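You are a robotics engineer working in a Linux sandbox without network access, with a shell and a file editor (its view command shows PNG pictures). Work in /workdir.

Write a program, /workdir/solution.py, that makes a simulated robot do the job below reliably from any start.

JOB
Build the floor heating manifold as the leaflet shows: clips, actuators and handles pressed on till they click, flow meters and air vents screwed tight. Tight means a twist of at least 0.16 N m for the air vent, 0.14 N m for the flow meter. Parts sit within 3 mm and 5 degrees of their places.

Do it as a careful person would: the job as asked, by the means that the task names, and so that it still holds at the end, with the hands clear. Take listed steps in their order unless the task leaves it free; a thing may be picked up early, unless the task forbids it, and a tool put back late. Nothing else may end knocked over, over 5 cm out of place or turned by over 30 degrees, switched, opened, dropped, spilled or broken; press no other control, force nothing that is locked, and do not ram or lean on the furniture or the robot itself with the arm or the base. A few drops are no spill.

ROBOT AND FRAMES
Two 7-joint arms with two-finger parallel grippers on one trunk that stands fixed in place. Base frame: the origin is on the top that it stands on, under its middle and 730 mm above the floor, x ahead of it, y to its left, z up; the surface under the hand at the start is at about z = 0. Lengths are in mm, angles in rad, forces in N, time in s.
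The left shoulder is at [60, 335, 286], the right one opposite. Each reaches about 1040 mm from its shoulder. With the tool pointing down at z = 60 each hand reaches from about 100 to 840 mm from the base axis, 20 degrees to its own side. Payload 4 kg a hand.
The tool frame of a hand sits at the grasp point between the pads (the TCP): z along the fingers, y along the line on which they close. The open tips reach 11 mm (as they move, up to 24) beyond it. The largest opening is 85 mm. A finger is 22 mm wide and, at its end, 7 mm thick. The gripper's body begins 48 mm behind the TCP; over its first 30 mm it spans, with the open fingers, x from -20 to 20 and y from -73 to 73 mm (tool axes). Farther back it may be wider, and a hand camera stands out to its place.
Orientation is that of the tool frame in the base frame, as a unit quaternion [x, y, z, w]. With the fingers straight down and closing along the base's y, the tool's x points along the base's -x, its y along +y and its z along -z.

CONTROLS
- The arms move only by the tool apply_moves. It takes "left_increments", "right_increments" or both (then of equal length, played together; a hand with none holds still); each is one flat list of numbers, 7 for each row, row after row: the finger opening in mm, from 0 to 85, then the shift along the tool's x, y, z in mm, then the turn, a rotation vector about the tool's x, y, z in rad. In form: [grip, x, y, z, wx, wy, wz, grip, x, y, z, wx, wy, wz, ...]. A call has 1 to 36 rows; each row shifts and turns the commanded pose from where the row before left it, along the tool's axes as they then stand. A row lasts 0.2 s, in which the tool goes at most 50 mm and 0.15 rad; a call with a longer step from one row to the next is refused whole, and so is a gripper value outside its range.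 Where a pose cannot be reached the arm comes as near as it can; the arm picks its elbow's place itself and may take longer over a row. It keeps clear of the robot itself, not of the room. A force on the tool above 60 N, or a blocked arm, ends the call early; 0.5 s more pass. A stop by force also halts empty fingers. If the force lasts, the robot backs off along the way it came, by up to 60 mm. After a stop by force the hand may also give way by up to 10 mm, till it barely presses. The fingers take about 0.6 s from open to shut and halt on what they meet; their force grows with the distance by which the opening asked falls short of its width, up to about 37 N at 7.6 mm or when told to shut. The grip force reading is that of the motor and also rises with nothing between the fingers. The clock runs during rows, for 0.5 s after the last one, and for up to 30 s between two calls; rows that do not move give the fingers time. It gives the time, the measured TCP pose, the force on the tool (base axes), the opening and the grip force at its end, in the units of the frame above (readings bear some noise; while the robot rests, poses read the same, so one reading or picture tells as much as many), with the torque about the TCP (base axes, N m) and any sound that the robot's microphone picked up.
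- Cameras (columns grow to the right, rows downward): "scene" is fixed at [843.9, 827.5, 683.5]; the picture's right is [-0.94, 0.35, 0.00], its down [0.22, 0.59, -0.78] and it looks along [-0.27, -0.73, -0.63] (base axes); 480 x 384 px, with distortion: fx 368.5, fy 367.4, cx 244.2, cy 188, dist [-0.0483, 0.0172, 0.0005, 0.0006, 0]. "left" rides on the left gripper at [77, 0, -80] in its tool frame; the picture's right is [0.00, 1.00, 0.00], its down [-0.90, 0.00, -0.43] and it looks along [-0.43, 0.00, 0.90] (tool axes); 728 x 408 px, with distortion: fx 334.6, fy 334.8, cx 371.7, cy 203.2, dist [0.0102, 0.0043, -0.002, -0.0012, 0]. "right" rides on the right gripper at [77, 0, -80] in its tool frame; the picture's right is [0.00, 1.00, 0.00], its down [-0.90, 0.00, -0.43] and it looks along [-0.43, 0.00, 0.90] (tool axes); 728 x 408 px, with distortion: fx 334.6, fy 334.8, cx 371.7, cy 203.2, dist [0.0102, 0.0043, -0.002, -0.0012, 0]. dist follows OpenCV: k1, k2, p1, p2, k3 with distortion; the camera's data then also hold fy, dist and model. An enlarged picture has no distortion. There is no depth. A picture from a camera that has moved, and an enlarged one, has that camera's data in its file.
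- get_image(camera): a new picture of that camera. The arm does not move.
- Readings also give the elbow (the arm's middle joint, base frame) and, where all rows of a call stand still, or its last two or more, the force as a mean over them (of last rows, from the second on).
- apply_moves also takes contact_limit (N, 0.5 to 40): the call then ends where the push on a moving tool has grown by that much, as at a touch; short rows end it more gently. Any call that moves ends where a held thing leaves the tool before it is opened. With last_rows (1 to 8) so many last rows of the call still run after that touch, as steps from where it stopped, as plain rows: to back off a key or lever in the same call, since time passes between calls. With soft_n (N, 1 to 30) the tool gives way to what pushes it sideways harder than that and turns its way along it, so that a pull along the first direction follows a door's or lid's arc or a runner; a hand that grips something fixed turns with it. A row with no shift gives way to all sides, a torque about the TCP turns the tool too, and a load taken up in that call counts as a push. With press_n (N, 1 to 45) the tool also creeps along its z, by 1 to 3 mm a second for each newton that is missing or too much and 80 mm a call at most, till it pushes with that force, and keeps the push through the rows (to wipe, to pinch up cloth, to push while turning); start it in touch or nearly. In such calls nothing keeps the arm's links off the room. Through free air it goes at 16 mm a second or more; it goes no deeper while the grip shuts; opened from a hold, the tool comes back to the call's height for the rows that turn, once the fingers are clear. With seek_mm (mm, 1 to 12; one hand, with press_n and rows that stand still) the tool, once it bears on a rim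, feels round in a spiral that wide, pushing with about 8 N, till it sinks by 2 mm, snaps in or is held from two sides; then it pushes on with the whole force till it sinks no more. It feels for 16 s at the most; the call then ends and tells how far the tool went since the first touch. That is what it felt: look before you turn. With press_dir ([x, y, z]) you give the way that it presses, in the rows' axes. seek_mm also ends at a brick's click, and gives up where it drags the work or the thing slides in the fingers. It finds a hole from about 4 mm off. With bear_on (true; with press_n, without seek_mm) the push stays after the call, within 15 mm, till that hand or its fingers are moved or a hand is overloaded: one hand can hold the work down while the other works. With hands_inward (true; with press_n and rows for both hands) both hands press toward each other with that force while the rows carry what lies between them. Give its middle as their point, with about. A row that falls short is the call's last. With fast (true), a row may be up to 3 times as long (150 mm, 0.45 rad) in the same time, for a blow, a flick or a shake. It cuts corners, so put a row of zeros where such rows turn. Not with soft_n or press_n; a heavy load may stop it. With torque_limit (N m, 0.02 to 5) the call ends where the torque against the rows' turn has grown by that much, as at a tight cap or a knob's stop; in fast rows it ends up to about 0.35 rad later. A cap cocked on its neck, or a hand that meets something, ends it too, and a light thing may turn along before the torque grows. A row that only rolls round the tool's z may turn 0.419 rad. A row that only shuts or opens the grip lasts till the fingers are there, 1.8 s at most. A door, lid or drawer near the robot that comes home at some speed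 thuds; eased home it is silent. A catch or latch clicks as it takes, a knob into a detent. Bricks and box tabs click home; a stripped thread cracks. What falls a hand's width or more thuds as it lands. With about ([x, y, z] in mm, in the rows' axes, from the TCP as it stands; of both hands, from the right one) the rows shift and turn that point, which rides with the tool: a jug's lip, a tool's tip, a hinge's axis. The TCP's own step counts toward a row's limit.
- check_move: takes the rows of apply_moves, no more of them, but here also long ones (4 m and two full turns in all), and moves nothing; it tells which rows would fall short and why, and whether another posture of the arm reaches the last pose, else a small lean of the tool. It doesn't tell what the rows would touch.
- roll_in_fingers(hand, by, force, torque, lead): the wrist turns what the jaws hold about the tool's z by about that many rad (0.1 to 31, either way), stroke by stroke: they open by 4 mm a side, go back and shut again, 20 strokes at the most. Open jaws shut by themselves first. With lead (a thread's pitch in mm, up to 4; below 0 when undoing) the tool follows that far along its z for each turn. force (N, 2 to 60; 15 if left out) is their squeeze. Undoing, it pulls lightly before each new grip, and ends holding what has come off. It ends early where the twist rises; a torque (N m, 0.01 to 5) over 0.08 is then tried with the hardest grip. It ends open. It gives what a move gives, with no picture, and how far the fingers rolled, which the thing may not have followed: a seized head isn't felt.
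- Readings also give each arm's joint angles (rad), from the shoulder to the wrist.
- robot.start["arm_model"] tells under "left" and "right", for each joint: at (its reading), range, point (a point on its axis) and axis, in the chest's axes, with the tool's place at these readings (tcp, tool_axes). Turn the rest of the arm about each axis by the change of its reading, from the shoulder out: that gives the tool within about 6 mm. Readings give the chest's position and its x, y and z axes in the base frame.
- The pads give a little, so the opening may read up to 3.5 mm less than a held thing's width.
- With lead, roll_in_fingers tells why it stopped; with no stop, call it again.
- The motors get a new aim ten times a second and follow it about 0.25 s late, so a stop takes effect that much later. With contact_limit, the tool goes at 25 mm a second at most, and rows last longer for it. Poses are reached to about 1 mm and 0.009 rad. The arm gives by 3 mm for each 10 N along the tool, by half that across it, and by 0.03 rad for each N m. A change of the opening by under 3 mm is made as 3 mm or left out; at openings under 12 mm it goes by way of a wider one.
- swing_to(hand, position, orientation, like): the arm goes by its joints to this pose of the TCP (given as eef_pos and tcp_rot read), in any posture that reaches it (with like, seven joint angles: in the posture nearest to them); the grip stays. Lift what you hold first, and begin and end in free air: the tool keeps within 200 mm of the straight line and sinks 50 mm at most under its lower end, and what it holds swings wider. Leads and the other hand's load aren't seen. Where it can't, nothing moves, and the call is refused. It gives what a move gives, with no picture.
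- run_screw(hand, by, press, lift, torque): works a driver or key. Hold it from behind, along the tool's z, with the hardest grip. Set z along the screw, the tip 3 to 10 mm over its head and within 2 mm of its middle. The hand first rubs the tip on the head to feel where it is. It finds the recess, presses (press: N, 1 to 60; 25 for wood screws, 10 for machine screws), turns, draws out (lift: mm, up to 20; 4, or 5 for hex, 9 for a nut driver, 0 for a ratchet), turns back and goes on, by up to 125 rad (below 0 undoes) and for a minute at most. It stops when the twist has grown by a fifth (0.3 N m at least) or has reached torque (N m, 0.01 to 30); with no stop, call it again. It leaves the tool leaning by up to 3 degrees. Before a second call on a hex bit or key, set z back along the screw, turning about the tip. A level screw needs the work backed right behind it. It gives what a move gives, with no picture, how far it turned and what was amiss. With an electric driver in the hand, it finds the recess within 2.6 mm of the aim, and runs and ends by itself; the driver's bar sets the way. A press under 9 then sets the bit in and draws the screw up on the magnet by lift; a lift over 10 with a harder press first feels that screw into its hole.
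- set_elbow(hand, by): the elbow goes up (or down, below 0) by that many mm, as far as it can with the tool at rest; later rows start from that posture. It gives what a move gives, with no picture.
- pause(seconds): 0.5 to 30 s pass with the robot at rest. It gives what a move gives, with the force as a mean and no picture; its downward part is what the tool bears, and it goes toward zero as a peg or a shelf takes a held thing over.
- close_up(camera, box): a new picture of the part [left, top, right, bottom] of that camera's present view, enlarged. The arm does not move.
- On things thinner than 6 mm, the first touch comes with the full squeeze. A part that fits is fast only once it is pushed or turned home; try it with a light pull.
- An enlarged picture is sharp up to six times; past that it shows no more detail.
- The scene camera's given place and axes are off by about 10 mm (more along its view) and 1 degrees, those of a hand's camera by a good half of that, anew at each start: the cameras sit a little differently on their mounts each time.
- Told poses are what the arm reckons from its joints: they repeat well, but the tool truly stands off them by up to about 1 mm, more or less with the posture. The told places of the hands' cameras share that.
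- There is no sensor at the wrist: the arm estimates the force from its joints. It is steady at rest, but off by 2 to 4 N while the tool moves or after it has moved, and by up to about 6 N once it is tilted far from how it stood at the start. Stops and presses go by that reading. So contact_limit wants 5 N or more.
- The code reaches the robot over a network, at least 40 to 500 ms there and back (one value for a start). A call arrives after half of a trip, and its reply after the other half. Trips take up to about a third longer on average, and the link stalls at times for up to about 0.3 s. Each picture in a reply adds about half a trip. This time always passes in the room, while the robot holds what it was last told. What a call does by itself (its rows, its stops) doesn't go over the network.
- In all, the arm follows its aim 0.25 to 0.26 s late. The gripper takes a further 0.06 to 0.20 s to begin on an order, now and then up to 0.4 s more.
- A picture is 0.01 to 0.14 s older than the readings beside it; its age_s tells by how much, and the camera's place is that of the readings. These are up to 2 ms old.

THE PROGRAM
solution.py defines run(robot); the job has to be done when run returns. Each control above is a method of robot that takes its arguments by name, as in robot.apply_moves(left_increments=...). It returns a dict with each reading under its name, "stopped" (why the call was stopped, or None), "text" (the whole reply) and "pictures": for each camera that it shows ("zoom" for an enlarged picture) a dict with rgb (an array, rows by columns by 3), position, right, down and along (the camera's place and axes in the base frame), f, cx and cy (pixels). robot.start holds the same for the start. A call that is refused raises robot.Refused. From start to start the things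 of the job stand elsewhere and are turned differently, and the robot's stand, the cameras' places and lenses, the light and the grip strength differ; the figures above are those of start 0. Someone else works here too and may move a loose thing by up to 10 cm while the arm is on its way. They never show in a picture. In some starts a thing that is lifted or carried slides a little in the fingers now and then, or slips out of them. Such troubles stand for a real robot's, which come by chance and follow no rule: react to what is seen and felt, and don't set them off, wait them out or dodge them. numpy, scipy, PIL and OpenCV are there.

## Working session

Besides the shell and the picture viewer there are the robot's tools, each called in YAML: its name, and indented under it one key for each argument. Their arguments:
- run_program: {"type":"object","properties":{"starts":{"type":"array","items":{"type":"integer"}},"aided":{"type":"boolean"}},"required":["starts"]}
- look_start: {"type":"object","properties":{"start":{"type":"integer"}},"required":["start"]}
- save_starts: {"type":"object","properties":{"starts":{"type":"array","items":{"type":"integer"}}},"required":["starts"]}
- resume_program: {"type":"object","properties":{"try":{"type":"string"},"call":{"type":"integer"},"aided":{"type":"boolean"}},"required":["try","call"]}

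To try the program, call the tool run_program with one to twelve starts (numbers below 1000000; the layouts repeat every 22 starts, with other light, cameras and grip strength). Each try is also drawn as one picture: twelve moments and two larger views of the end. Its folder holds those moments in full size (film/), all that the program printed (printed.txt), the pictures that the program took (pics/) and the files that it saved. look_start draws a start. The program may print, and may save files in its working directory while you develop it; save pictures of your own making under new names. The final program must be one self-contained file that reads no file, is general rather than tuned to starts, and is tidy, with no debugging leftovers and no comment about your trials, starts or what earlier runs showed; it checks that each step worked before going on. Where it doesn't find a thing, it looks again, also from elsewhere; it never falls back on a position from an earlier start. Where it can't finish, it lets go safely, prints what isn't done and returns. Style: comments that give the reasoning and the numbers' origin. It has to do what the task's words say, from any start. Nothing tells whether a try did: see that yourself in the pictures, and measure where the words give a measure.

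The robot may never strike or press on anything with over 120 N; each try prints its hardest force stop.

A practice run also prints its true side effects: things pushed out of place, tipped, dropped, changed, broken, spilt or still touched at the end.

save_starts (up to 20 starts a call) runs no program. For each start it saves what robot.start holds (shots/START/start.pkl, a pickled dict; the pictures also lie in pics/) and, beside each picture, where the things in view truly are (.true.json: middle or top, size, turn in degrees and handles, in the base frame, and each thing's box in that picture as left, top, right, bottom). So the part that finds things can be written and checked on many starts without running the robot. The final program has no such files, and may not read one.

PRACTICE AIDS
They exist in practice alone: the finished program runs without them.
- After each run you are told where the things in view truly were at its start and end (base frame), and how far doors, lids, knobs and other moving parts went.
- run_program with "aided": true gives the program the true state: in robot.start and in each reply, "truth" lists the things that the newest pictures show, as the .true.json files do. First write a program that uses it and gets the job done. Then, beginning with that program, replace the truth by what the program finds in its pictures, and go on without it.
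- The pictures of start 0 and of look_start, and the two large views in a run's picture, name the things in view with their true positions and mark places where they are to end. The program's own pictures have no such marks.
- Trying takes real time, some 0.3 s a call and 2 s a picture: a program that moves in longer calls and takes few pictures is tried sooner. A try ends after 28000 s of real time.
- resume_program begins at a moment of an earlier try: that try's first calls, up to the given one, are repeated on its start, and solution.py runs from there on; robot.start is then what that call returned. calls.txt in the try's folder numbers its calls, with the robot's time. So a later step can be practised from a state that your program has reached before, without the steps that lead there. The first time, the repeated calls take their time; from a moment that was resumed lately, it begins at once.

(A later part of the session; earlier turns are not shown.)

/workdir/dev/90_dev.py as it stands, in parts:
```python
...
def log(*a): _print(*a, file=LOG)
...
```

View /workdir/runs/019_start2/film.png

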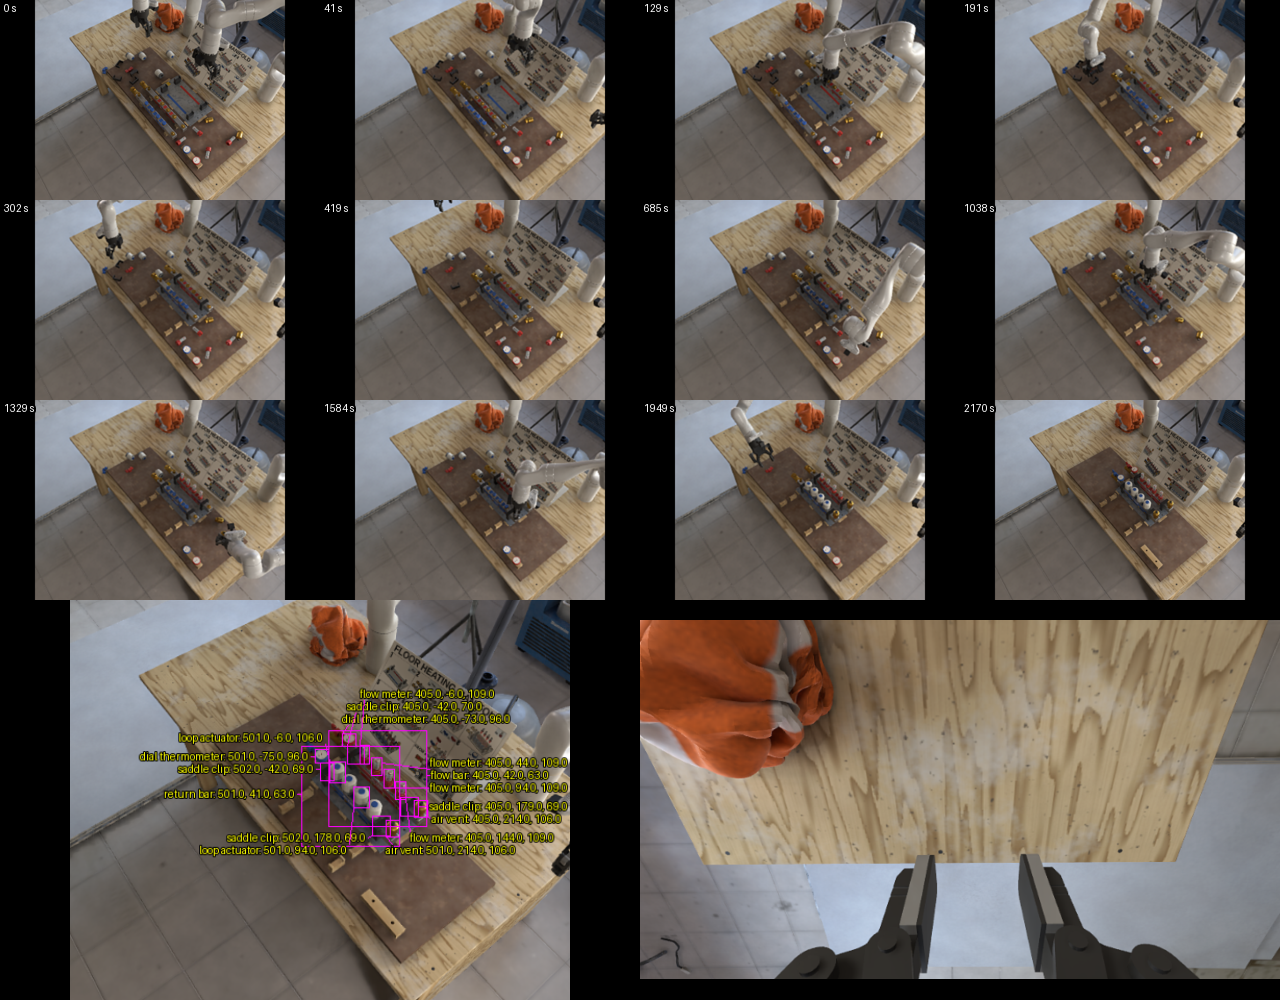

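```bash
cd /workdir; cat > mounts.sh <<'E'
# mounts.sh RUN PATTERN : the log of mount steps
awk -v pat="$2" '/^==/{p=($0 ~ "mount " pat)} p' runs/$1/log.txt | awk '/ hand /{n++; if(n%3!=1) next} {print}' | sed -e "s/'by': 31, 'force': 20, //; s/, 'lead': 1.5//; s/'contact_limit'/cl/; s/the twist at the wrist rose to the torque asked for/TORQ/; s/ (cpu.*//" | cut -c1-${W:-190}
E
sh mounts.sh 019_start2 "(flow|air|red|blue)"
```

```text
== #252 mount flow meter at 75 mm on the flow bar
   #254 hand flow meter q0.67 [-1.1  0.1  0.2] [0.2 0.6 0. ]
   #255 local bar 0.67 [0.2 0.  0. ]
   #257 apply l {cl: 5} [ 75.1  47.3 135.5] F [ 0.8 -2.3  0.5] Mz 0.16 w 16.1 STOP
   #258 apply l {'press_n': 9, 'seek_mm': 4} [ 75.4  50.9 133.6] F [10.  -6.5  8.1] Mz 0.04 w 16.1 the left tool went since the first touch: [-3.9, 0.3, 0.4] | heard: pop, pop
   #259 apply l {'press_n': 2} [ 75.5  50.5 133.5] F [10.9 -7.2  1. ] Mz 0.02 w 16.1 heard: snap, snap
   #260 roll_ l {'torque': 0.25} [ 75.9  47.7 128. ] F [ 0.1 -3.7  0.2] Mz -0.01 w 24.4 fingers rolled: 15.359 | strokes: 6
   #261 roll_ l {'torque': 0.25} [ 76.8  47.9 126.3] F [ 2.7 -2.3  0.9] Mz -0.11 w 23.9 fingers rolled: 3.368 | strokes: 4 | stopped: TORQ
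!! #261 SCREW True -2.3427979372143994
   #265 local bar 0.64 [ 1.2 -0.2  0.1]
   #265 see flow meter q0.73 [0.1 0.1 0.2] [0.4 0.  0.9]
== #314 mount flow meter at 25 mm on the flow bar
   #316 hand flow meter q0.65 [-0.1 -0.1  0.1] [0.  0.1 0. ]
   #317 local bar 0.68 [-0.2  0.3  0. ]
   #319 apply r {cl: 5} [ 23.2  48.  133.7] F [-1.  -0.7  2.5] Mz 0.13 w 15.6 STOP
   #320 roll_ r {'torque': 0.25} [ 24.2  49.2 130.6] F [-0.1  1.8  2.3] Mz 0.16 w 23.9 fingers rolled: 16.581 | strokes: 6
   #321 roll_ r {'torque': 0.25} [ 24.3  48.7 130.1] F [-0.4  0.   2.8] Mz 0.21 w 23.9 fingers rolled: 2.094 | strokes: 3 | stopped: TORQ
   #325 local bar 0.56 [-1.   0.2  0.1]
   #325 see flow meter q0.73 [ 0.  -0.1 -0.3] [-0.2  0.   0.6]
== #371 mount flow meter at -25 mm on the flow bar
   #373 hand flow meter q0.64 [-0.6  0.   0.6] [0.3 0.6 0. ]
   #374 local bar 0.66 [0.6 0.1 0. ]
   #376 apply l {cl: 5} [-25.5  47.5 134.7] F [ 1.1 -0.9  2.6] Mz 0.12 w 16.1 STOP
   #377 roll_ l {'torque': 0.25} [-24.   48.2 128.2] F [ 1.6 -2.3 -0.1] Mz 0.10 w 24.4 fingers rolled: 15.359 | strokes: 6
   #378 roll_ l {'torque': 0.25} [-25.1  47.9 126.5] F [ 1.7 -1.7  1.6] Mz 0.05 w 23.9 fingers rolled: 3.368 | strokes: 4 | stopped: TORQ
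!! #378 SCREW True -2.626115776472062
   #382 local bar 0.52 [ 0.9 -0.1  0. ]
   #382 see flow meter q0.74 [-0.   0.1  0.3] [-0.  -0.2 -0.7]
== #434 mount flow meter at -75 mm on the flow bar
   #436 hand flow meter q0.67 [-0.2  0.1  0.5] [-0.2  0.6  0. ]
   #437 local bar 0.51 [-0.7  0.6  0. ]
   #439 apply r {cl: 5} [-75.9  48.5 133.3] F [-1.4  0.5  4. ] Mz 0.38 w 16.1 STOP
   #440 roll_ r {'torque': 0.25} [-75.7  48.7 128.7] F [-2.6 -0.9  0.8] Mz 0.14 w 24.4 fingers rolled: 17.104 | strokes: 6
   #441 roll_ r {'torque': 0.25} [-75.7  49.6 128.2] F [-1.7 -1.   0.4] Mz 0.07 w 24.4 fingers rolled: 1.676 | strokes: 3 | stopped: TORQ
   #445 local bar 0.46 [-0.8  0.3  0.1]
   #445 see flow meter q0.73 [-0.2  0.1  0.2] [0.  0.2 0.3]
== #470 mount air vent at 145 mm on the flow bar
   #472 hand air vent q0.65 [ 0.2  0.1 -0.3] [ 0.1 -0.   0. ]
   #473 local bar 0.00 [0. 0. 0.]
   #475 apply l {cl: 5} [144.8  48.3 128.8] F [-0.3 -2.1  3.1] Mz 0.21 w 29.6 STOP
   #476 roll_ l {'torque': 0.27} [145.4  47.8 123.7] F [-0.1 -2.1  2.1] Mz 0.14 w 44.7 fingers rolled: 15.359 | strokes: 6
   #477 roll_ l {'torque': 0.27} [145.5  48.  122.8] F [ 1.9 -2.1  1.1] Mz 0.07 w 44.7 fingers rolled: 3.194 | strokes: 4 | stopped: TORQ
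   #481 local bar 0.00 [0. 0. 0.]
   #481 see air vent q0.69 [ 0.5 -0.   1.6] [-0.4 -0.4  0.3]
== #505 mount air vent at 145 mm on the return bar
   #507 hand air vent q0.65 [ 0.3  0.1 -0.5] [0.2 0.3 0. ]
   #508 local bar 0.55 [ 0.   0.5 -0. ]
   #510 apply l {cl: 5} [142.4 -47.4 131.4] F [ 1.3 -1.9  2.2] Mz 0.09 w 29.6 STOP
   #511 apply l {'press_n': 9, 'seek_mm': 4} [145.5 -45.9 128.4] F [ 1.7 -2.3  2.5] Mz 0.09 w 29.6 the left tool went since the first touch: [-1.4, 3.1, -3.2] | stopped in row 3 (left hand):
   #512 apply l {'press_n': 2} [145.5 -45.9 128.4] F [ 1.6 -2.5  1.8] Mz 0.11 w 29.6 
   #513 roll_ l {'torque': 0.27} [146.2 -47.  123.4] F [ 1.4 -1.4  2.2] Mz 0.11 w 44.7 fingers rolled: 15.01 | strokes: 6
   #514 roll_ l {'torque': 0.27} [146.  -47.3 122.3] F [ 2.2 -1.8  2.3] Mz 0.15 w 44.7 fingers rolled: 3.368 | strokes: 4 | stopped: TORQ
   #518 local bar 0.00 [0. 0. 0.]
   #518 see air vent q0.74 [0.4 1.2 0.6] [-0.1 -0.4 -1. ]
== #695 mount red handle at -193 mm on the flow bar
   swing r [ 0.1  0.5 -0.5  1.9  0.3  0.8  0.7] [ 0.2  0.5 -0.5  1.9  0.3  0.8  0.7] off 2.7
   #699 hand red handle q0.74 [-1.1  0.1  2.2] [-0.  -3.   0.5]
   #700 local bar 0.57 [ 0.5  0.3 -0. ]
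   #702 apply r {cl: 5} [-192.1   47.9  119.6] F [-1.4 -0.8  0.8] Mz 0.12 w 16.9 STOP
   #703 apply r {'press_n': 9, 'seek_mm': 4} [-193.4   49.2  112.4] F [-0.9 -1.8  3.6] Mz 0.02 w 16.9 the right tool went since the first touch: [-1.3, -1.2, -7.3] | stopped in row 3 (right 
   #704 apply r {'press_n': 2} [-193.5   49.3  112.6] F [-0.8 -1.6  1.5] Mz 0.02 w 16.9 
   #705 apply r {'press_n': 25} [-193.3   48.7  110.3] F [-3.6 -5.9 24.4] Mz 0.13 w 16.9 heard: snap
   #706 apply r {'press_n': 2} [-193.2   48.9  110.5] F [ 2.1 -2.7  1.5] Mz 0.17 w 16.9 
   #710 local bar 0.43 [ 0.8 -0.5 -0. ]
   #710 see red handle q0.85 [-0.   1.1 -0.2] [-0.4 -0.  -1. ]
== #736 mount blue handle at -193 mm on the return bar
   #738 hand blue handle q0.73 [-0.5  0.   1.5] [-0.1 -1.8  0.4]
   #739 local bar 0.62 [ 0.8  0.4 -0. ]
   #741 apply r {cl: 5} [-194.2  -47.9  113.3] F [-1.1 -1.4  1.3] Mz 0.11 w 16.9 STOP
   #742 apply r {'press_n': 25} [-194.1  -48.6  110.9] F [-5.3 -6.6 24.4] Mz 0.24 w 16.9 heard: snap
   #743 apply r {'press_n': 2} [-194.3  -47.8  111.1] F [ 1.  -0.4  1.3] Mz 0.00 w 16.9 
   #747 local bar 0.00 [0. 0. 0.]
   #747 see blue handle q0.85 [ 0.3  0.6 -0.5] [-0.3  0.2 -0.6]
== #765 mount red thermometer at -143 mm on the flow bar
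   #767 hand red thermometer q0.76 [-0.2  0.1  0.1] [ 0.2 -0.2  0. ]
   #768 local bar 0.44 [ 0.1  0.2 -0. ]
   #770 apply l {cl: 5} [-143.   48.  142.] F [ 0.5 -1.4  2.4] Mz 0.06 w 37.2 STOP
   #771 apply l {'press_n': 9, 'seek_mm': 4} [-139.    47.3  125.5] F [ 1.  -2.   2.1] Mz 0.01 w 37.2 the left tool went since the first touch: [0.2, 4.1, -16.8] | stopped in row 3 (left han
   #772 apply l {'press_n': 2} [-139.    47.3  125.5] F [ 0.8 -1.2  2. ] Mz 0.00 w 37.2 
   #776 local bar 0.00 [0. 0. 0.]
   #776 see red thermometer q0.81 [ 1.8 -0.3  0.8] [-1.7  0.6 -2.3]
== #789 mount blue thermometer at -143 mm on the return bar
   #791 hand blue thermometer q0.71 [-0.   0.1  0.2] [-0.1  0.2 -0. ]
   #792 local bar 0.29 [ 0.1  0.2 -0. ]
   #794 apply l {cl: 5} [-142.5  -48.2  125.6] F [ 3.7 -0.9  4.7] Mz 0.19 w 37.7 STOP
   #798 local bar 0.00 [0. 0. 0.]
   #798 see blue thermometer q0.91 [0.3 0.5 1.6] [-0.3  0.3  0.6]
LEFT []
```

```bash
cd /workdir; for s in 2 5 6 7 8 9; do echo "-- $s"; W=400 sh mounts.sh 019_start$s "" | awk '/^==/{name=$4" "$5" "$6" "$7; line=""} / hand /{h=$0; sub(/.*q0/,"q0",h)} /local bar/ && !lb[name NR]{b=$0; sub(/.*local bar/,"",b); if(!got){bar=b; got=1}} /^==/{got=0} /cl: 5/{t=$0; sub(/.*cl: 5./,"",t); sub(/ F .*/,"",t); arm=$3} /seek_mm/{s=$0; e=$0; sub(/.*seek_mm.: 4./,"",s); sub(/ Mz.*/,"",s); sub(/.*first touch:/,"",e); print name, arm, "bar", bar, "touch", t, "->", s, substr(e,1,230)}'; done | sed 's/stopped in row 3 (\(left\|right\) hand)//' | cut -c1-260; grep -h "heard" runs/019_start[25-9]/log.txt | sed 's/.*heard: //' | cut -c1-30 | sort | uniq -c
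```

```text
-- 2
flow meter at 75 l bar  0.67 [0.2 0.  0. ] touch  [ 75.1  47.3 135.5] ->  [ 75.4  50.9 133.6] F [10.  -6.5  8.1]  [-3.9, 0.3, 0.4] | heard: pop, pop
air vent at 145 l bar  0.55 [ 0.   0.5 -0. ] touch  [142.4 -47.4 131.4] ->  [145.5 -45.9 128.4] F [ 1.7 -2.3  2.5]  [-1.4, 3.1, -3.2] | : it sank and bears again, or is held from two sides; the commanded pose is now the measured one
red handle at -193 r bar  0.57 [ 0.5  0.3 -0. ] touch  [-192.1   47.9  119.6] ->  [-193.4   49.2  112.4] F [-0.9 -1.8  3.6]  [-1.3, -1.2, -7.3] | : it sank and bears again, or is held from two sides; the commanded pose is now the measured one
red thermometer at -143 l bar  0.44 [ 0.1  0.2 -0. ] touch  [-143.   48.  142.] ->  [-139.    47.3  125.5] F [ 1.  -2.   2.1]  [0.2, 4.1, -16.8] | : it sank and bears again, or is held from two sides; the commanded pose is now the measured one
-- 5
actuator at 25 mm r bar  0.55 [ 0.7  0.2 -0. ] touch  [ 24.9 -46.5 131.9] ->  [ 26.3 -46.2 126.1] F [2.5 0.2 4.2]  [-0.6, 1.3, 0.0]
actuator at -25 mm r bar  0.22 [ 0.2  0.  -0. ] touch  [-26.4 -46.6 135.2] ->  [-25.5 -47.3 126.7] F [-1.2 -0.9 -1.9]  [0.7, 0.8, -8.5] | : it sank and bears again, or is held from two sides; the commanded pose is now the measured one
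actuator at -75 mm r bar  0.57 [ 0.7 -0.1  0. ] touch  [-75.7 -47.7 130.4] ->  [-75.3 -48.6 127. ] F [-7.   7.1  6.1]  [0.8, -0.2, 0.0]
-- 6
clip at -110 mm l bar  0.66 [ 0.2 -0.2  0. ] touch  [-109.8   47.9   86.7] ->  [-110.6   47.    84.4] F [ 0.4 -0.1  1.6]  [-0.2, -0.8, 0.1] | : it sank and bears again, or is held from two sides; the commanded pose is now the measured one
flow meter at -75 l bar  0.34 [ 0.1  0.  -0. ] touch  [-73.8  47.9 136.3] ->  [-76.   46.7 133.5] F [-1.5 -3.2  5.7]  [-0.5, -2.5, -2.7]
-- 7
air vent at 145 l bar  0.00 [0. 0. 0.] touch  [144.2  48.3 131.9] ->  [144.3  47.2 128.7] F [-0.4  0.5 -1.4]  [1.0, 0.1, -3.4] | : it sank and bears again, or is held from two sides; the commanded pose is now the measured one
air vent at 145 r bar  0.26 [-0.5  0.2  0. ] touch  [145.1 -46.5 131.8] ->  [144.5 -48.5 128.1] F [0.9 1.4 2.5]  [1.9, -0.7, -3.5] | : it sank and bears again, or is held from two sides; the commanded pose is now the measured one
-- 8
flow meter at -25 l bar  0.64 [-0.5 -0.2 -0. ] touch  [-24.7  46.9 136.9] ->  [-25.5  50.1 134.5] F [1.1 0.5 0.6]  [-3.4, -0.7, -2.5] | : it sank and bears again, or is held from two sides; the commanded pose is now the measured one
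air vent at 145 l bar  0.00 [0. 0. 0.] touch  [144.5  48.4 132. ] ->  [144.3  47.5 128.6] F [0.  2.3 0.8]  [1.1, -0.2, -3.4] | : it sank and bears again, or is held from two sides; the commanded pose is now the measured one
-- 9
clip at -110 mm r bar  0.62 [ 0.4 -0.1  0. ] touch  [-108.5   46.9   88.8] ->  [-110.4   47.4   85.1] F [-0.6  2.2 -0.5]  [-0.4, -0.9, 0.2] | : it sank and bears again, or is held from two sides; the commanded pose is now the measured one
air vent at 145 l bar  0.00 [0. 0. 0.] touch  [143.5  47.1 133. ] ->  [144.7  46.8 129.6] F [-1.4  0.9  2.4]  [0.1, 1.2, -3.3] | : it sank and bears again, or is held from two sides; the commanded pose is now the measured one
actuator at -25 mm r bar  0.62 [-0.  -0.6  0. ] touch  [-24.3 -46.3 134.7] ->  [-24.4 -47.3 126.2] F [-0.7 -0.3 -0.2]  [1.1, -0.1, -8.6] | : it sank and bears again, or is held from two sides; the commanded pose is now the measured one
      1 pop, pop
     47 snap
      1 snap, snap
      2 thud | stopped in row 29 (righ
      1 thud | stopped in row 8 (right
```

```bash
cd /workdir; for s in 2 5 6 7 8 9; do echo "-- $s"; W=400 sh mounts.sh 019_start$s "" | awk '/^==/{if(l)print l; l=substr($4 $5,1,9); got=0} /local bar/ && !got{b=$0; sub(/.*local bar/,"",b); l=l b; got=1} /cl: 5/{t=$0; sub(/.*cl: 5./,"",t); sub(/ F .*/,"",t); l=l " " $3 t} /seek_mm/{l=l " SEEK"} /heard: snap/{t=$0; sub(/.*press_n.: /,"",t); sub(/ F .*/,"",t); l=l " snap" t} /roll_/{t=$0; sub(/.*rolled: /,"",t); sub(/ .*/,"",t); l=l " " t} / see /{t=$0; sub(/.* q/," q",t); sub(/\] .*/,"]",t); l=l t} END{print l}'; done | sed 's/  */ /g; s/\[ /[/g' | cut -c1-150
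```

```text
-- 2
clipat 0.56 [-1.1 0.5 0. ] r [-111.2 48. 84.2] snap36} [-110.7 47.8 83.1] q0.75 [0.2 -0.4 -0.1]
clipat 0.49 [-0.8 -0. 0.1] r [108.7 47.5 85.6] snap25} [109. 47.4 84.6] q0.77 [0.2 -0.5 -0.1]
clipat 0.67 [-1.3 0.8 0. ] r [-111.4 -47.9 85.2] snap25} [-111.5 -48.3 83.8] q0.79 [0.1 -0.3 -0.2]
clipat 0.43 [0.3 -0.1 0. ] l [109.5 -48.7 87.5] snap25} [110.3 -48.6 84. ] q0.69 [0.4 0.1 -0.3]
flowmeter 0.67 [0.2 0. 0. ] l [75.1 47.3 135.5] SEEK snap2} [75.5 50.5 133.5] 15.359 3.368 q0.73 [0.1 0.1 0.2]
flowmeter 0.68 [-0.2 0.3 0. ] r [23.2 48. 133.7] 16.581 2.094 q0.73 [0. -0.1 -0.3]
flowmeter 0.66 [0.6 0.1 0. ] l [-25.5 47.5 134.7] 15.359 3.368 q0.74 [-0. 0.1 0.3]
flowmeter 0.51 [-0.7 0.6 0. ] r [-75.9 48.5 133.3] 17.104 1.676 q0.73 [-0.2 0.1 0.2]
airvent 0.00 [0. 0. 0.] l [144.8 48.3 128.8] 15.359 3.194 q0.69 [0.5 -0. 1.6]
airvent 0.55 [0. 0.5 -0. ] l [142.4 -47.4 131.4] SEEK 15.01 3.368 q0.74 [0.4 1.2 0.6]
actuatora 0.26 [-0.2 0.1 0. ] r [74.6 -48.9 124.8] snap36} [74.4 -49.1 123.4] q0.76 [0.3 -0.1 0.6]
actuatora 0.65 [-0.6 0.5 0. ] r [22.9 -48.7 125.1] snap36} [23.3 -49. 123.7] q0.73 [0. -0.1 0.5]
actuatora 0.61 [-0. 0.1 -0. ] r [-23.6 -48.1 125.5] snap25} [-23.9 -48.7 124.4] q0.73 [0.2 0. 0.8]
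actuatora 0.59 [0.4 0.2 -0. ] r [-74. -48.3 125.3] snap36} [-74. -48.6 123.9] q0.75 [0.2 -0.1 0.2]
redhandle 0.57 [0.5 0.3 -0. ] r [-192.1 47.9 119.6] SEEK snap25} [-193.3 48.7 110.3] q0.85 [-0. 1.1 -0.2]
bluehandl 0.62 [0.8 0.4 -0. ] r [-194.2 -47.9 113.3] snap25} [-194.1 -48.6 110.9] q0.85 [0.3 0.6 -0.5]
redthermo 0.44 [0.1 0.2 -0. ] l [-143. 48. 142.] SEEK q0.81 [1.8 -0.3 0.8]
bluetherm 0.29 [0.1 0.2 -0. ] l [-142.5 -48.2 125.6] q0.91 [0.3 0.5 1.6]
-- 5
clipat 0.67 [0.7 0.8 0. ] r [-110.7 48.5 85.8] snap25} [-110.3 48.1 84.6] q0.82 [0.4 -0.4 0.5]
clipat 0.51 [-0.1 0.9 0. ] r [110.8 48.1 84.6] snap25} [110.5 48. 83.4] q0.89 [0.4 -0.3 -0.6]
clipat 0.69 [1. 0.6 0. ] r [-109.7 -47.5 85.2] snap25} [-109.8 -48. 83.6] q0.85 [-0. -0.4 0.4]
clipat 0.63 [0.6 0.9 -0. ] r [111.2 -48.3 84.9] snap25} [111. -48. 83.7] q0.64 [0.6 -0.5 -0.4]
flowmeter 0.65 [0.2 -0.3 0. ] l [73. 47.9 133.9] 15.359 3.368 q0.76 [-0.1 0.1 0.6]
flowmeter 0.66 [1.1 -0.4 0. ] l [24.8 47.8 133.1] 15.359 3.351 q0.79 [0.1 0.1 0.2]
flowmeter 0.61 [0.6 -0.2 0. ] l [-24.5 48.1 133.9] 15.359 3.368 q0.78 [0. 0.1 0.5]
flowmeter 0.37 [-0.1 0.7 0. ] r [-74.6 48.6 131.9] 17.104 1.606 q0.80 [0.1 -0. 0.1]
airvent 0.00 [0. 0. 0.] l [143.9 47.4 128.8] 15.184 3.368 q0.69 [-0.1 -0.6 0.6]
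airvent 0.72 [-0.3 0.4 -0. ] l [145.9 -48. 127. ] 15.01 3.368 q0.73 [-0. -0.4 0. ]
actuatora 0.61 [0.2 0.2 -0. ] r [75. -48.1 124.8] snap25} [74.7 -48.3 123.7] q0.72 [0.5 0.1 0.4]
actuatora 0.55 [0.7 0.2 -0. ] r [24.9 -46.5 131.9] SEEK snap25} [26.5 -46.8 125.2] q0.74 [0.6 0.1 0.3]
actuatora 0.22 [0.2 0. -0. ] r [-26.4 -46.6 135.2] SEEK snap36} [-25. -47.5 125.4] q0.65 [0.5 0.3 0.3]
actuatora 0.57 [0.7 -0.1 0. ] r [-75.7 -47.7 130.4] SEEK snap25} [-76. -48.3 125.7] q0.77 [0. 0.1 0.8]
-- 6
clipat 0.66 [0.2 -0.2 0. ] l [-109.8 47.9 86.7] SEEK snap25} [-110.2 47.2 82.9] q0.75 [-0.6 -0.4 0.4]
clipat 0.67 [-0.3 0.3 0. ] l [108.6 47.5 89.1] snap25} [108.9 47. 87.7] q0.70 [0.1 -0.5 -1. ]
clipat 0.67 [-0. -0.1 0. ] r [-108.7 -48.8 85.2] snap36} [-108.8 -48.8 84. ] q0.79 [-0.1 -0.5 0. ]
clipat 0.66 [-0.1 0.1 -0. ] l [109.8 -48.7 85.7] snap25} [110. -48.9 84.3] q0.76 [0.4 -0.5 -0.4]
flowmeter 0.55 [-0.2 -0.1 0. ] l [75.5 47.7 133.7] 17.453 1.239 q0.70 [-0.1 0. -0. ]
flowmeter 0.62 [-0.7 0. -0. ] l [25.3 47.9 133.3] 14.486 4.276 q0.70 [-0.1 -0.1 -0.1]
flowmeter 0.61 [-1.3 0. -0. ] l [-25.4 48. 133.3] 17.802 0.716 q0.70 [-0.1 0. -0.2]
flowmeter 0.34 [0.1 0. -0. ] l [-73.8 47.9 136.3] SEEK 14.835 3.822 q0.73 [-0.1 0. -0.2]
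-- 7
clipat 0.51 [0.6 0.3 0.1] r [-110.9 47.3 89. ] snap36} [-110.6 47.6 87.2] q0.77 [0.4 0.1 -0.4]
clipat 0.71 [0.4 0. -0. ] r [110.9 47.4 84.5] snap25} [110.6 47.7 83.2] q0.64 [0.5 -0.1 -0.4]
clipat 0.68 [0.8 0.3 0. ] r [-109.2 -48.2 85.5] snap25} [-109.8 -48.4 84.3] q0.81 [-0.4 -0.4 0.1]
clipat 0.67 [0.4 -0.3 -0. ] r [110.4 -48.3 91.6] snap36} [109.9 -49. 90.5] q0.64 [0.2 -0.5 -0.4]
flowmeter 0.65 [-0.2 -0.2 0. ] l [74. 47.1 133.8] 15.359 3.368 q0.70 [-0.2 0.1 0.5]
flowmeter 0.45 [0.1 -0.6 -0. ] l [24.6 47.7 133.8] 17.977 0.75 q0.80 [-0. 0.1 0.7]
flowmeter 0.65 [-0. 0.7 0. ] l [-25.2 47.6 134.6] 15.359 3.368 q0.76 [-0.1 0. 0.9]
flowmeter 0.55 [0.5 0.9 0. ] l [-74.5 47. 134.2] 15.359 3.368 q0.77 [0.2 0.1 1.8]
airvent
airvent 0.00 [0. 0. 0.] l [144.2 48.3 131.9] SEEK 15.359 3.368 q0.65 [0.4 -0.9 1.2]
airvent 0.26 [-0.5 0.2 0. ] r [145.1 -46.5 131.8] SEEK 16.232 2.496 q0.70 [0.1 -0. 0.3]
actuatora
actuatora 0.25 [-0.2 -0.3 0. ] l [74.4 -48.7 126.1] snap25} [74.2 -49.4 125.1] q0.78 [0.3 -1.6 1.2]
actuatora 0.57 [-0.3 -1.4 0. ] r [23.8 -48.1 125.8] snap36} [23.6 -48.7 124.6] q0.75 [0.1 -0.1 0.1]
actuatora
actuatora 0.62 [-0.3 -1.1 0. ] r [-25.1 -48.5 128.1] snap36} [-25.4 -48.7 126.5] q0.81 [0.1 -0.1 0.3]
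actuatora 0.54 [0.1 -0.1 0. ] r [-74.9 -47.7 127.9] snap25} [-74.8 -48.3 126.4] q0.76 [0.3 -0.1 0.5]
redhandle 0.56 [0.5 0.7 -0. ] r [-191.8 46.3 113.3] snap36} [-191.6 46.2 112. ]
-- 8
clipat 0.65 [0.6 -0.7 0. ] r [-110.7 47.6 85. ] snap25} [-111. 47.3 83.6] q0.82 [-0.3 -0.4 0.4]
clipat 0.68 [0.3 -0.6 -0. ] r [110. 47.3 86. ] snap25} [110.2 47.6 84.5] q0.68 [0.3 -0.4 -0.3]
clipat 0.64 [0.6 -0.8 0. ] r [-110.4 -48.8 84.6] snap25} [-110.7 -48.7 83.4] q0.84 [-0.3 0.1 0.4]
clipat 0.63 [-0. 0.2 -0. ] l [110.2 -47.3 87.2] snap25} [109.6 -47.8 84.2] q0.77 [0.3 0. -0.7]
flowmeter 0.67 [-0. 0.3 0. ] l [74.6 48.8 133.2] 15.359 3.351 q0.73 [-0. 0. 0.4]
flowmeter 0.45 [0.6 -0.6 -0. ] r [23.9 48.2 133.3] 16.755 1.658 q0.73 [0. -0. -0.4]
flowmeter 0.64 [-0.5 -0.2 -0. ] l [-24.7 46.9 136.9] SEEK 15.359 3.368 q0.78 [-0. -0. 0.1]
flowmeter 0.54 [-0.2 0.2 0. ] l [-74.8 48.8 133.6] 15.359 3.368 q0.81 [0.1 -0. 0.4]
airvent 0.00 [0. 0. 0.] l [144.5 48.4 132. ] SEEK 15.359 3.368 q0.69 [0.4 -0.4 0.7]
airvent 0.63 [-0.3 -0. -0. ] l [144.6 -48.1 129.3] 15.01 3.368 q0.71 [0.3 -0.2 0.4]
actuatora
actuatora 0.28 [0.1 -0.3 -0. ] r [75.6 -49.5 124.5] snap36} [75.3 -49.1 123.1] q0.78 [0.6 -0.1 0.6]
actuatora 0.00 [0. 0. 0.] r [26.6 -48.3 125.3] snap25} [26.5 -48.8 124. ] q0.72 [0.5 -0.1 0.7]
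actuatora 0.58 [0.2 -1. -0. ] r [-25. -49.5 125.9] snap36} [-24.7 -49.2 124.4] q0.73 [0.5 -1.3 0.4]
actuatora 0.55 [0.5 -0.6 -0. ] l [-75.6 -48. 126. ] snap36} [-75.4 -48.3 124.4] q0.71 [0.1 -0.2 0.2]
-- 9
clipat 0.62 [0.4 -0.1 0. ] r [-108.5 46.9 88.8] SEEK snap25} [-110. 47.4 83.7] q0.71 [-0.1 0.3 0.7]
clipat 0.66 [-0.1 -0.5 -0. ] r [110.5 47.4 85.1] snap25} [110.3 47.3 83.9] q0.64 [0.6 0.1 -0.8]
clipat 0.67 [0.3 -0.1 0. ] r [-109.9 -48. 86.1] snap25} [-110.1 -48.6 84.8] q0.76 [-0. -0.3 0.4]
clipat 0.58 [0.2 -0.1 -0. ] l [110.1 -48.4 85.7] snap25} [110.5 -48.6 84.7] q0.61 [0.7 -0.5 -0.3]
flowmeter 0.63 [0.1 -0.3 0. ] l [75. 47.6 133.3] 15.359 3.368 q0.69 [0. 0. 0.2]
flowmeter 0.61 [0.8 0.3 0. ] l [25.7 47.3 134.2] 15.359 3.368 q0.72 [0.1 0.1 0.4]
flowmeter 0.60 [0.8 0.6 0. ] l [-24. 48.2 131.9] 15.359 3.368 q0.74 [-0. 0.1 0.5]
flowmeter 0.46 [0.6 0.4 0. ] r [-74.1 48.1 133.8] 17.104 1.658 q0.71 [0. -0.2 0.1]
airvent
airvent 0.00 [0. 0. 0.] l [143.5 47.1 133. ] SEEK 15.184 3.368 q0.65 [0.4 0.5 1. ]
airvent 0.45 [-0.1 -0.1 0. ] r [144.3 -48.2 128.1] 16.057 2.496 q0.72 [0. 0.1 0.2]
actuatora
actuatora 0.69 [-0.2 -0.7 0. ] r [72.8 -48. 125.9] snap25} [73.3 -48.4 124.5] q0.65 [0. -0.1 0.3]
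actuatora 0.61 [-0. -0.8 -0. ] r [24.8 -48.6 125.5] snap25} [24.7 -48.5 124.4] q0.70 [0.1 -0. 0.1]
actuatora 0.62 [-0. -0.6 0. ] r [-24.3 -46.3 134.7] SEEK snap25} [-24.5 -48.1 124.8] q0.77 [0.4 -0. 0.3]
actuatora 0.49 [0.1 -0.2 -0. ] r [-74.7 -48. 125.4] snap36} [-75. -48.4 124.1] q0.69 [0.1 -0.1 0.7]
```

```bash
cd /workdir; ctx(){ echo "--- $1 #$2"; grep -v " hand " runs/019_start$1/log.txt | grep -B$3 -A$4 -m1 "^!! #$2 " | cut -c1-${W:-250}; }; ctx 5 218 7 4; ctx 6 500 5 16; ctx 8 211 5 3; ctx 8 129 5 5; ctx 9 331 5 5
```

```text
--- 5 #218
  #210 update [-279.7 -160.1] clip[-280.4 -160.5   24. ] t89 q0.68; red handle[-328.9 -250.2   12. ] t180 q0.75
  take r clip[-280.4 -160.5   24. ] t89 q0.68 w48/64 c1.1 lean -40 z 42.3
   #214 see clip q0.88 [ 1.3 -1.5  0.4] [0.  0.  0.2]
   #217 apply r {} [-289.2 -151.6   44.3] F [ 0.3 -0.4  0.1] Mz 0.00 w 48.3 
  put [-237.7 -135.2   44.3] lean 49 tilt 0
   swing r [-0.6  0.9 -0.8  2.  -1.4 -0.  -0.8] [-0.3  0.9 -0.3  1.8 -1.1  0.7  2.4] off 57.5
   REFUSED swing_to it found no way there; nothing moved [-0.6, 0.88, -0.79, 1.98, -1.36, -0.02, -0.83] [-0.35, 0.93, -0.33, 1.77, -1.1, 0.69, 2.42] [ 604.2 -221.1   89.3] [ 588.6 -169.5   69.3]
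!! #218 clip at 110 mm on the return bar: a swing was refused: it found no way there; nothing moved
  put [-372.5 -132.7   43.9] lean -40 tilt 90
   swing r [-0.6  0.9 -0.8  2.  -1.4 -0.  -0.8] [-0.4  0.6 -0.4  2.  -1.3  0.3 -1.1] off 39.1
   swing r [-0.4  0.6 -0.4  2.  -1.2  0.3 -1.1] [-0.6  0.7 -0.4  1.8 -0.8  0.6 -1.1] off 87.1
   swing r [-0.6  0.8 -0.4  1.8 -0.8  0.6 -1.1] [-0.6  0.8 -0.4  1.9 -0.9  0.5 -1. ] off 39.7
--- 6 #500
  take l air vent[375.5 -53.6  30. ] t89 q0.75 w30/46 c1.0 lean -34 z 43.3
   #495 see air vent q0.80 [-0.6  0.5 -0. ] [-0.   0.   0.7]
   #498 apply l {} [369.  -46.   42.9] F [ 1.7 -0.8 -1. ] Mz 0.13 w 29.6 
   #499 apply l {} [368.9 -46.9  87.6] F [ 0.4 -2.3 -2. ] Mz -0.02 w 0.0 stopped in row 4 (left hand): the held thing left the tool; the commanded pose is now the measured one
  put [266.7  11.5  49.3] lean 54 tilt 0
!! #500 air vent at 145 mm on the flow bar: the air vent slipped out of the fingers
  #508 update [266.1  11.6] air vent[187.2 -75.5  30. ] t89 q0.73; air vent[372.5 -73.3  30. ] t90 q0.67
== #508 fetch air vent at 145 mm on the flow bar (cpu 124, pics 131, 4143 s, sim 1570)
  #514 update [372.5 -73.3] air vent[371.9 -72.4  30. ] t90 q0.75
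  take l air vent[371.9 -72.4  30. ] t90 q0.75 w30/46 c1.0 lean 44 z 45.7
   #517 see air vent q0.77 [-0.4 -0.1  0.1] [ 0.  -0.  -0.5]
   #519 apply l {} [367.5 -63.7  46.4] F [ 0.4 -2.1 -0.3] Mz 0.07 w 29.6 
  put [295.9  35.2  50.1] lean -45 tilt 0
   swing l [-0.5  1.  -0.7  1.7 -0.8 -0.2  1.5] [-0.5  0.9 -0.7  1.7 -1.2 -0.2  1.8] off 39.0
   swing l [-0.5  0.9 -0.7  1.7 -1.2 -0.1  1.8] [-0.5  0.8 -0.6  1.9 -1.6  0.1  0.7] off 86.3
   REFUSED swing_to it found no way there; nothing moved [-0.49, 0.86, -0.67, 1.72, -1.17, -0.14, 1.75] [-0.52, 0.77, -0.56, 1.9, -1.64, 0.08, 0.74] [743.7 295.6 131.1] [661.9 292.3 103.9]
!! #521 air vent at 145 mm on the flow bar: a swing was refused: it found no way there; nothing moved
  put [280.    9.6  46.3] lean 44 tilt 90
   swing l [-0.5  0.9 -0.7  1.7 -1.2 -0.1  1.8] [-0.2  0.8 -0.   1.9 -1.6  0.7  2.5] off 128.8
   REFUSED swing_to it found no way there; nothing moved [-0.49, 0.86, -0.67, 1.72, -1.17, -0.13, 1.75] [-0.25, 0.8, -0.0, 1.93, -1.65, 0.66, 2.54] [743.5 295.7 131.9] [630.3 285.8  71.3]
!! #522 air vent at 145 mm on the flow bar: a swing was refused: it found no way there; nothing moved
  put [280.    9.6  46.3] lean 44 tilt 90
--- 8 #211
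  put [-238.9 -140.    39.9] lean 59 tilt 0
   swing r [-0.4  0.6 -0.5  2.1 -1.1 -0.1 -1.7] [-0.1  0.5 -0.   2.1 -1.2  0.2 -1.7] off 39.1
   swing r [-0.1  0.5  0.   2.1 -1.2  0.2 -1.7] [-0.3  0.8 -0.2  1.8 -1.   0.7  0.3] off 106.2
   swing r [-0.3  0.8 -0.2  1.8 -1.   0.7  0.3] [-0.4  1.  -0.3  1.4 -0.8  1.2  2.4] off 24.2
   #211 swing r {} [-235.4 -149.    95.9] F [0.  0.  1.1] Mz 0.09 w 0.0 stopped (right hand): the held thing left the tool; the commanded pose is now the measured one
!! #211 clip at 110 mm on the return bar: a swing fell short
  #219 update [-235.4 -149. ] clip[-160.6 -174.7   29. ] t180 q0.79; blue handle[-287.3 -238.3   19.5] t90 q0.88; actuator[-259.5  -15.2   34. ] t90 q0.62; actuator[-323.2  -25.9   34. ] t90 q0.61
== #219 fetch clip at 110 mm on the return bar (cpu 68, pics 64, 1207 s, sim 461)
  #225 update [-160.6 -174.7] clip[-160.5 -174.6   29. ] t180 q0.72
--- 8 #129
  take r clip[-441.3  -76.6   24. ] t89 q0.64 w48/64 c1.3 lean -29 z 42.9
   #123 see clip q0.57 [ 0.2  0.1 -0.1] [-0.  0.  0.]
   #125 apply r {} [-442.4  -84.8   44.6] F [-0.4 -2.8 -1.7] Mz -0.01 w 48.3 
  put [-218.9 -180.    39.9] lean 59 tilt 0
   #129 apply r {'contact_limit': 8} [-220.7 -178.8   66.1] F [ 0.9 -1.9  3.9] Mz 0.31 w 48.3 STOP
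!! #129 clip at 110 mm on the flow bar: something is in the way of the clip
  put [-249.1 -145.2   47. ] lean -27 tilt 90
   #134 apply r {'contact_limit': 5} [-248.  -145.2   46.8] F [-0.4 -2.   2.3] Mz 0.20 w 48.3 
== #136 fetch clip at 110 mm on the flow bar (cpu 51, pics 41, 772 s, sim 303)
  #143 update [-238.9 -139.9] clip[-240.  -140.4   24. ] t89 q0.71; clip[-204.1 -195.2   29. ] t0 q0.75; blue handle[-287.4 -238.5   19.1] t90 q0.82
  take r clip[-240.  -140.4   24. ] t89 q0.71 w48/64 c1.8 lean 45 z 42.3
--- 9 #331
  take l flow meter[180.1 -29.1  26.3] t96 q0.70 w16/32 c3.2 lean -14 z 47.3
   #324 see flow meter q0.77 [ 0.5 -0.3  0.1] [-0.   0.  -0.5]
   #326 apply l {} [189.3 -29.1  47.5] F [ 0.2 -1.3  4. ] Mz 0.19 w 15.6 
  put [245.9 -76.6  48.1] lean 0 tilt 96
   #331 apply l {'contact_limit': 5} [245.8 -77.2  53.9] F [-0.6  2.1  3.6] Mz 0.28 w 15.6 STOP
!! #331 flow meter at -25 mm on the flow bar: something is in the way of the flow meter
  put [ 203.2 -125.6   48.2] lean 0 tilt 96
   #336 apply l {'contact_limit': 5} [ 206.  -129.8   48.2] F [-1.9 -0.8  5.1] Mz 0.32 w 15.6 
== #338 fetch flow meter at -25 mm on the flow bar (cpu 91, pics 88, 2526 s, sim 974)
   swing l [-0.2  0.7 -0.6  1.5  0.4  1.   1.6] [-0.1  0.7 -0.4  1.5  0.3  1.   1.7] off 2.5
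  #347 update [ 200.  -119.8] flow meter[ 199.8 -120.    26.3] t96 q0.79; blue thermometer[ 245.2 -188.5   37.5] t0 q0.77
```

```bash
cd /workdir; ctx(){ echo "--- $1 #$2"; grep -v " hand " runs/019_start$1/log.txt | grep -B$3 -A$4 -m1 "^!! #$2 " | cut -c1-${W:-170}; }; ctx 5 328 4 3; ctx 5 528 4 3; ctx 6 282 4 3; ctx 7 227 4 3; ctx 7 377 4 3; ctx 3 672 4 3; ctx 1 281 4 3; ctx 1 192 4 3; ctx 4 115 4 3; grep -h "swing" runs/019_start[25789]/log.txt | wc -l
```

```text
--- 5 #328
  put [335.7  -9.1  65.5] lean -46 tilt 0
   #323 apply l {'contact_limit': 5} [338.9  -9.9  64.1] F [-2.3  0.3  0.4] Mz 0.27 w 15.7 STOP
  take l flow meter[320.2   0.5  43. ] t0 q0.55 w16/34 c0.3 lean 0 z 62.0
   #328 see flow meter q0.82 [-4.1  2.  -0. ] [ -0.    0.  -10.3]
!! #328 flow meter at 25 mm on the flow bar: the flow meter is not where it was
== #329 fetch flow meter at 25 mm on the flow bar (cpu 86, pics 84, 2046 s, sim 788)
  #336 update [320.2   0.5] flow meter[316.1   3.2  43. ] t0 q0.75
  take l flow meter[316.1   3.2  43. ] t0 q0.75 w16/34 c0.3 lean 0 z 62.0
--- 5 #528
  put [256.3 -84.4  61.1] lean 65 tilt 0
   #523 apply l {'contact_limit': 5} [256.2 -85.   62.2] F [-2.3 -0.4 -1.1] Mz 0.15 w 29.1 STOP
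  take l air vent[239.5 -80.5  40. ] t0 q0.55 w30/46 c0.3 lean 0 z 57.0
   #528 see air vent q-0.39 [0.7 0.3 0. ] [ 0.   0.  -1.6]
!! #528 air vent at 145 mm on the return bar: the air vent is not where it was
== #529 fetch air vent at 145 mm on the return bar (cpu 122, pics 134, 4118 s, sim 1544)
  #536 update [239.5 -80.5] air vent[203.4  -2.2  30. ] t89 q0.74; blue thermometer[ 244.6 -189.4   37. ] t0 q0.78
  #542 update [203.4  -2.2] air vent[203.5  -2.7  30. ] t89 q0.75
--- 6 #282
  put [277.2   9.9  64.5] lean -51 tilt 0
   #277 apply l {'contact_limit': 5} [278.9   9.9  63.4] F [ 0.3 -3.7  0.6] Mz -0.43 w 15.6 STOP
  take l flow meter[260.8  -0.9  43. ] t0 q0.55 w16/34 c0.3 lean 0 z 62.0
   #282 see flow meter q0.78 [-4.3 -2.4 -0. ] [ 0.   0.  -6.9]
!! #282 flow meter at 75 mm on the flow bar: the flow meter is not where it was
== #283 fetch flow meter at 75 mm on the flow bar (cpu 81, pics 75, 1811 s, sim 697)
  #290 update [260.8  -0.9] flow meter[256.5  -3.1  43. ] t0 q0.71; air vent[187.5 -74.9  30. ] t89 q0.71
  take l flow meter[256.5  -3.1  43. ] t0 q0.71 w16/34 c0.3 lean 0 z 62.0
--- 7 #227
  put [-215.8 -169.1   44.3] lean 49 tilt 0
   #223 apply r {'contact_limit': 5} [-216.7 -170.8   53.1] F [0.1 0.1 2. ] Mz 0.04 w 48.3 
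  take r clip[-198.6 -160.5   29. ] t0 q0.55 w48/64 c0.3 lean 0 z 43.0
   #227 see clip q0.06 [ 0.8 -1.3  0. ] [-0.   0.   0.2]
!! #227 clip at 110 mm on the return bar: the clip is not where it was
== #228 fetch clip at 110 mm on the return bar (cpu 62, pics 66, 1244 s, sim 488)
  #235 update [-198.6 -160.5] clip[-219.3 -172.6   24. ] t89 q0.73
  take r clip[-219.3 -172.6   24. ] t89 q0.73 w48/64 c1.1 lean -40 z 42.3
--- 7 #377
  put [357.9 -10.4  71.8] lean -57 tilt 0
   #372 apply l {'contact_limit': 5} [359.9 -11.6  71.2] F [-1.6  0.9  3.9] Mz 0.42 w 15.7 
  take l flow meter[340.5  -0.5  43. ] t0 q0.55 w16/34 c0.0 lean 0 z 62.0
   #377 see flow meter q0.76 [-3.6  2.4  0. ] [ 0.   0.  -3.9]
!! #377 flow meter at -25 mm on the flow bar: the flow meter is not where it was
== #378 fetch flow meter at -25 mm on the flow bar (cpu 90, pics 103, 2539 s, sim 965)
  #385 update [340.5  -0.5] flow meter[337.3   2.5  43. ] t0 q0.72
  take l flow meter[337.3   2.5  43. ] t0 q0.72 w16/34 c0.3 lean 0 z 62.0
--- 3 #672
  put [-305.5   -9.5   51.2] lean 50 tilt 0
   #668 apply r {'contact_limit': 5} [-307.7  -13.6   57.4] F [-0.3  0.3 -2.3] Mz 0.02 w 37.6 
  take r actuator[-300.8   -0.9   40. ] t0 q0.55 w38/54 c0.3 lean 0 z 57.0
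   #672 see actuator q0.92 [-2.2 -3.8  0.4] [ 0.1 -0.   3.5]
!! #672 actuator at -25 mm on the return bar: the actuator is not where it was
== #673 fetch actuator at -25 mm on the return bar (cpu 142, pics 161, 5812 s, sim 2128)
  #680 update [-300.8   -0.9] actuator[-303.3   -4.4   40. ] t0 q0.83
  take r actuator[-303.3   -4.4   40. ] t0 q0.83 w38/54 c0.3 lean 0 z 57.0
--- 1 #281
== #277 fetch clip at 110 mm on the return bar (cpu 84, pics 70, 1812 s, sim 657)
  take r clip[-217.5 -122.5   24. ] t89 q0.62 w48/64 c0.6 lean -14 z 43.2
   swing r [ 0.2  1.  -0.5  1.1  0.5  1.4  0.1] [ 0.3  1.  -0.3  1.1  0.3  1.4  0.2] off 2.8
   #281 see clip q-0.22 [-2.2 -0.   0. ] [-0.   0.   6.6]
!! #281 clip at 110 mm on the return bar: the clip is not where it was
== #282 fetch clip at 110 mm on the return bar (cpu 88, pics 71, 1835 s, sim 671)
  #289 update [-217.5 -122.5] clip[-276.2 -133.9   24. ] t89 q0.67
  #295 update [-276.2 -133.9] clip[-276.2 -133.8   24. ] t89 q0.61
--- 1 #192
   #188 apply r {'contact_limit': 5} [-201.1 -138.9   41.3] F [-0.4 -1.7  0.8] Mz 0.14 w 48.4 
== #190 fetch clip at 110 mm on the flow bar (cpu 65, pics 48, 1332 s, sim 453)
  take r clip[-201.3 -138.8   26.1] t0 q0.55 w48/64 c0.3 lean 0 z 40.1
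   #192 see clip q-0.03 [ 0.6  0.9 -0. ] [-0.  -0.  -1.4]
!! #192 clip at 110 mm on the flow bar: the clip is not where it was
== #193 fetch clip at 110 mm on the flow bar (cpu 67, pics 49, 1346 s, sim 458)
  #200 update [-201.3 -138.8] clip[-217.6 -122.8   24. ] t89 q0.62
  #206 update [-364.8 -166.6] clip[-364.7 -166.6   24. ] t90 q0.66; blue handle[-425.  -144.1   23.5] t89 q0.88; clip[-319.5 -116.7   24. ] t89 q0.60; red handle[-331.9 -
--- 4 #115
   #111 apply r {'contact_limit': 5} [-202.4 -139.6   41.3] F [ 1.3 -0.3 -0.3] Mz -0.04 w 48.4 
== #113 fetch clip at -110 mm on the flow bar (cpu 50, pics 32, 866 s, sim 324)
  take r clip[-201.5 -140.6   26.8] t0 q0.55 w48/64 c0.3 lean 0 z 40.8
   #115 see clip q-0.10 [ 1.3 -0.4  0. ] [ 0.  -0.   2.9]
!! #115 clip at -110 mm on the flow bar: the clip is not where it was
== #116 fetch clip at -110 mm on the flow bar (cpu 52, pics 33, 878 s, sim 329)
  #123 update [-201.5 -140.6] clip[-189.1 -155.4   24. ] t89 q0.63; red handle[-295.9 -182.8   23.5] t90 q0.71
  #129 update [-359.8 -163.6] clip[-359.8 -163.5   24. ] t90 q0.63; clip[-356.1 -229.1   20.4] t70 q0.65; red handle[-296.4 -182.9   23.5] t89 q0.77; blue handle[-426.5 -
59
```

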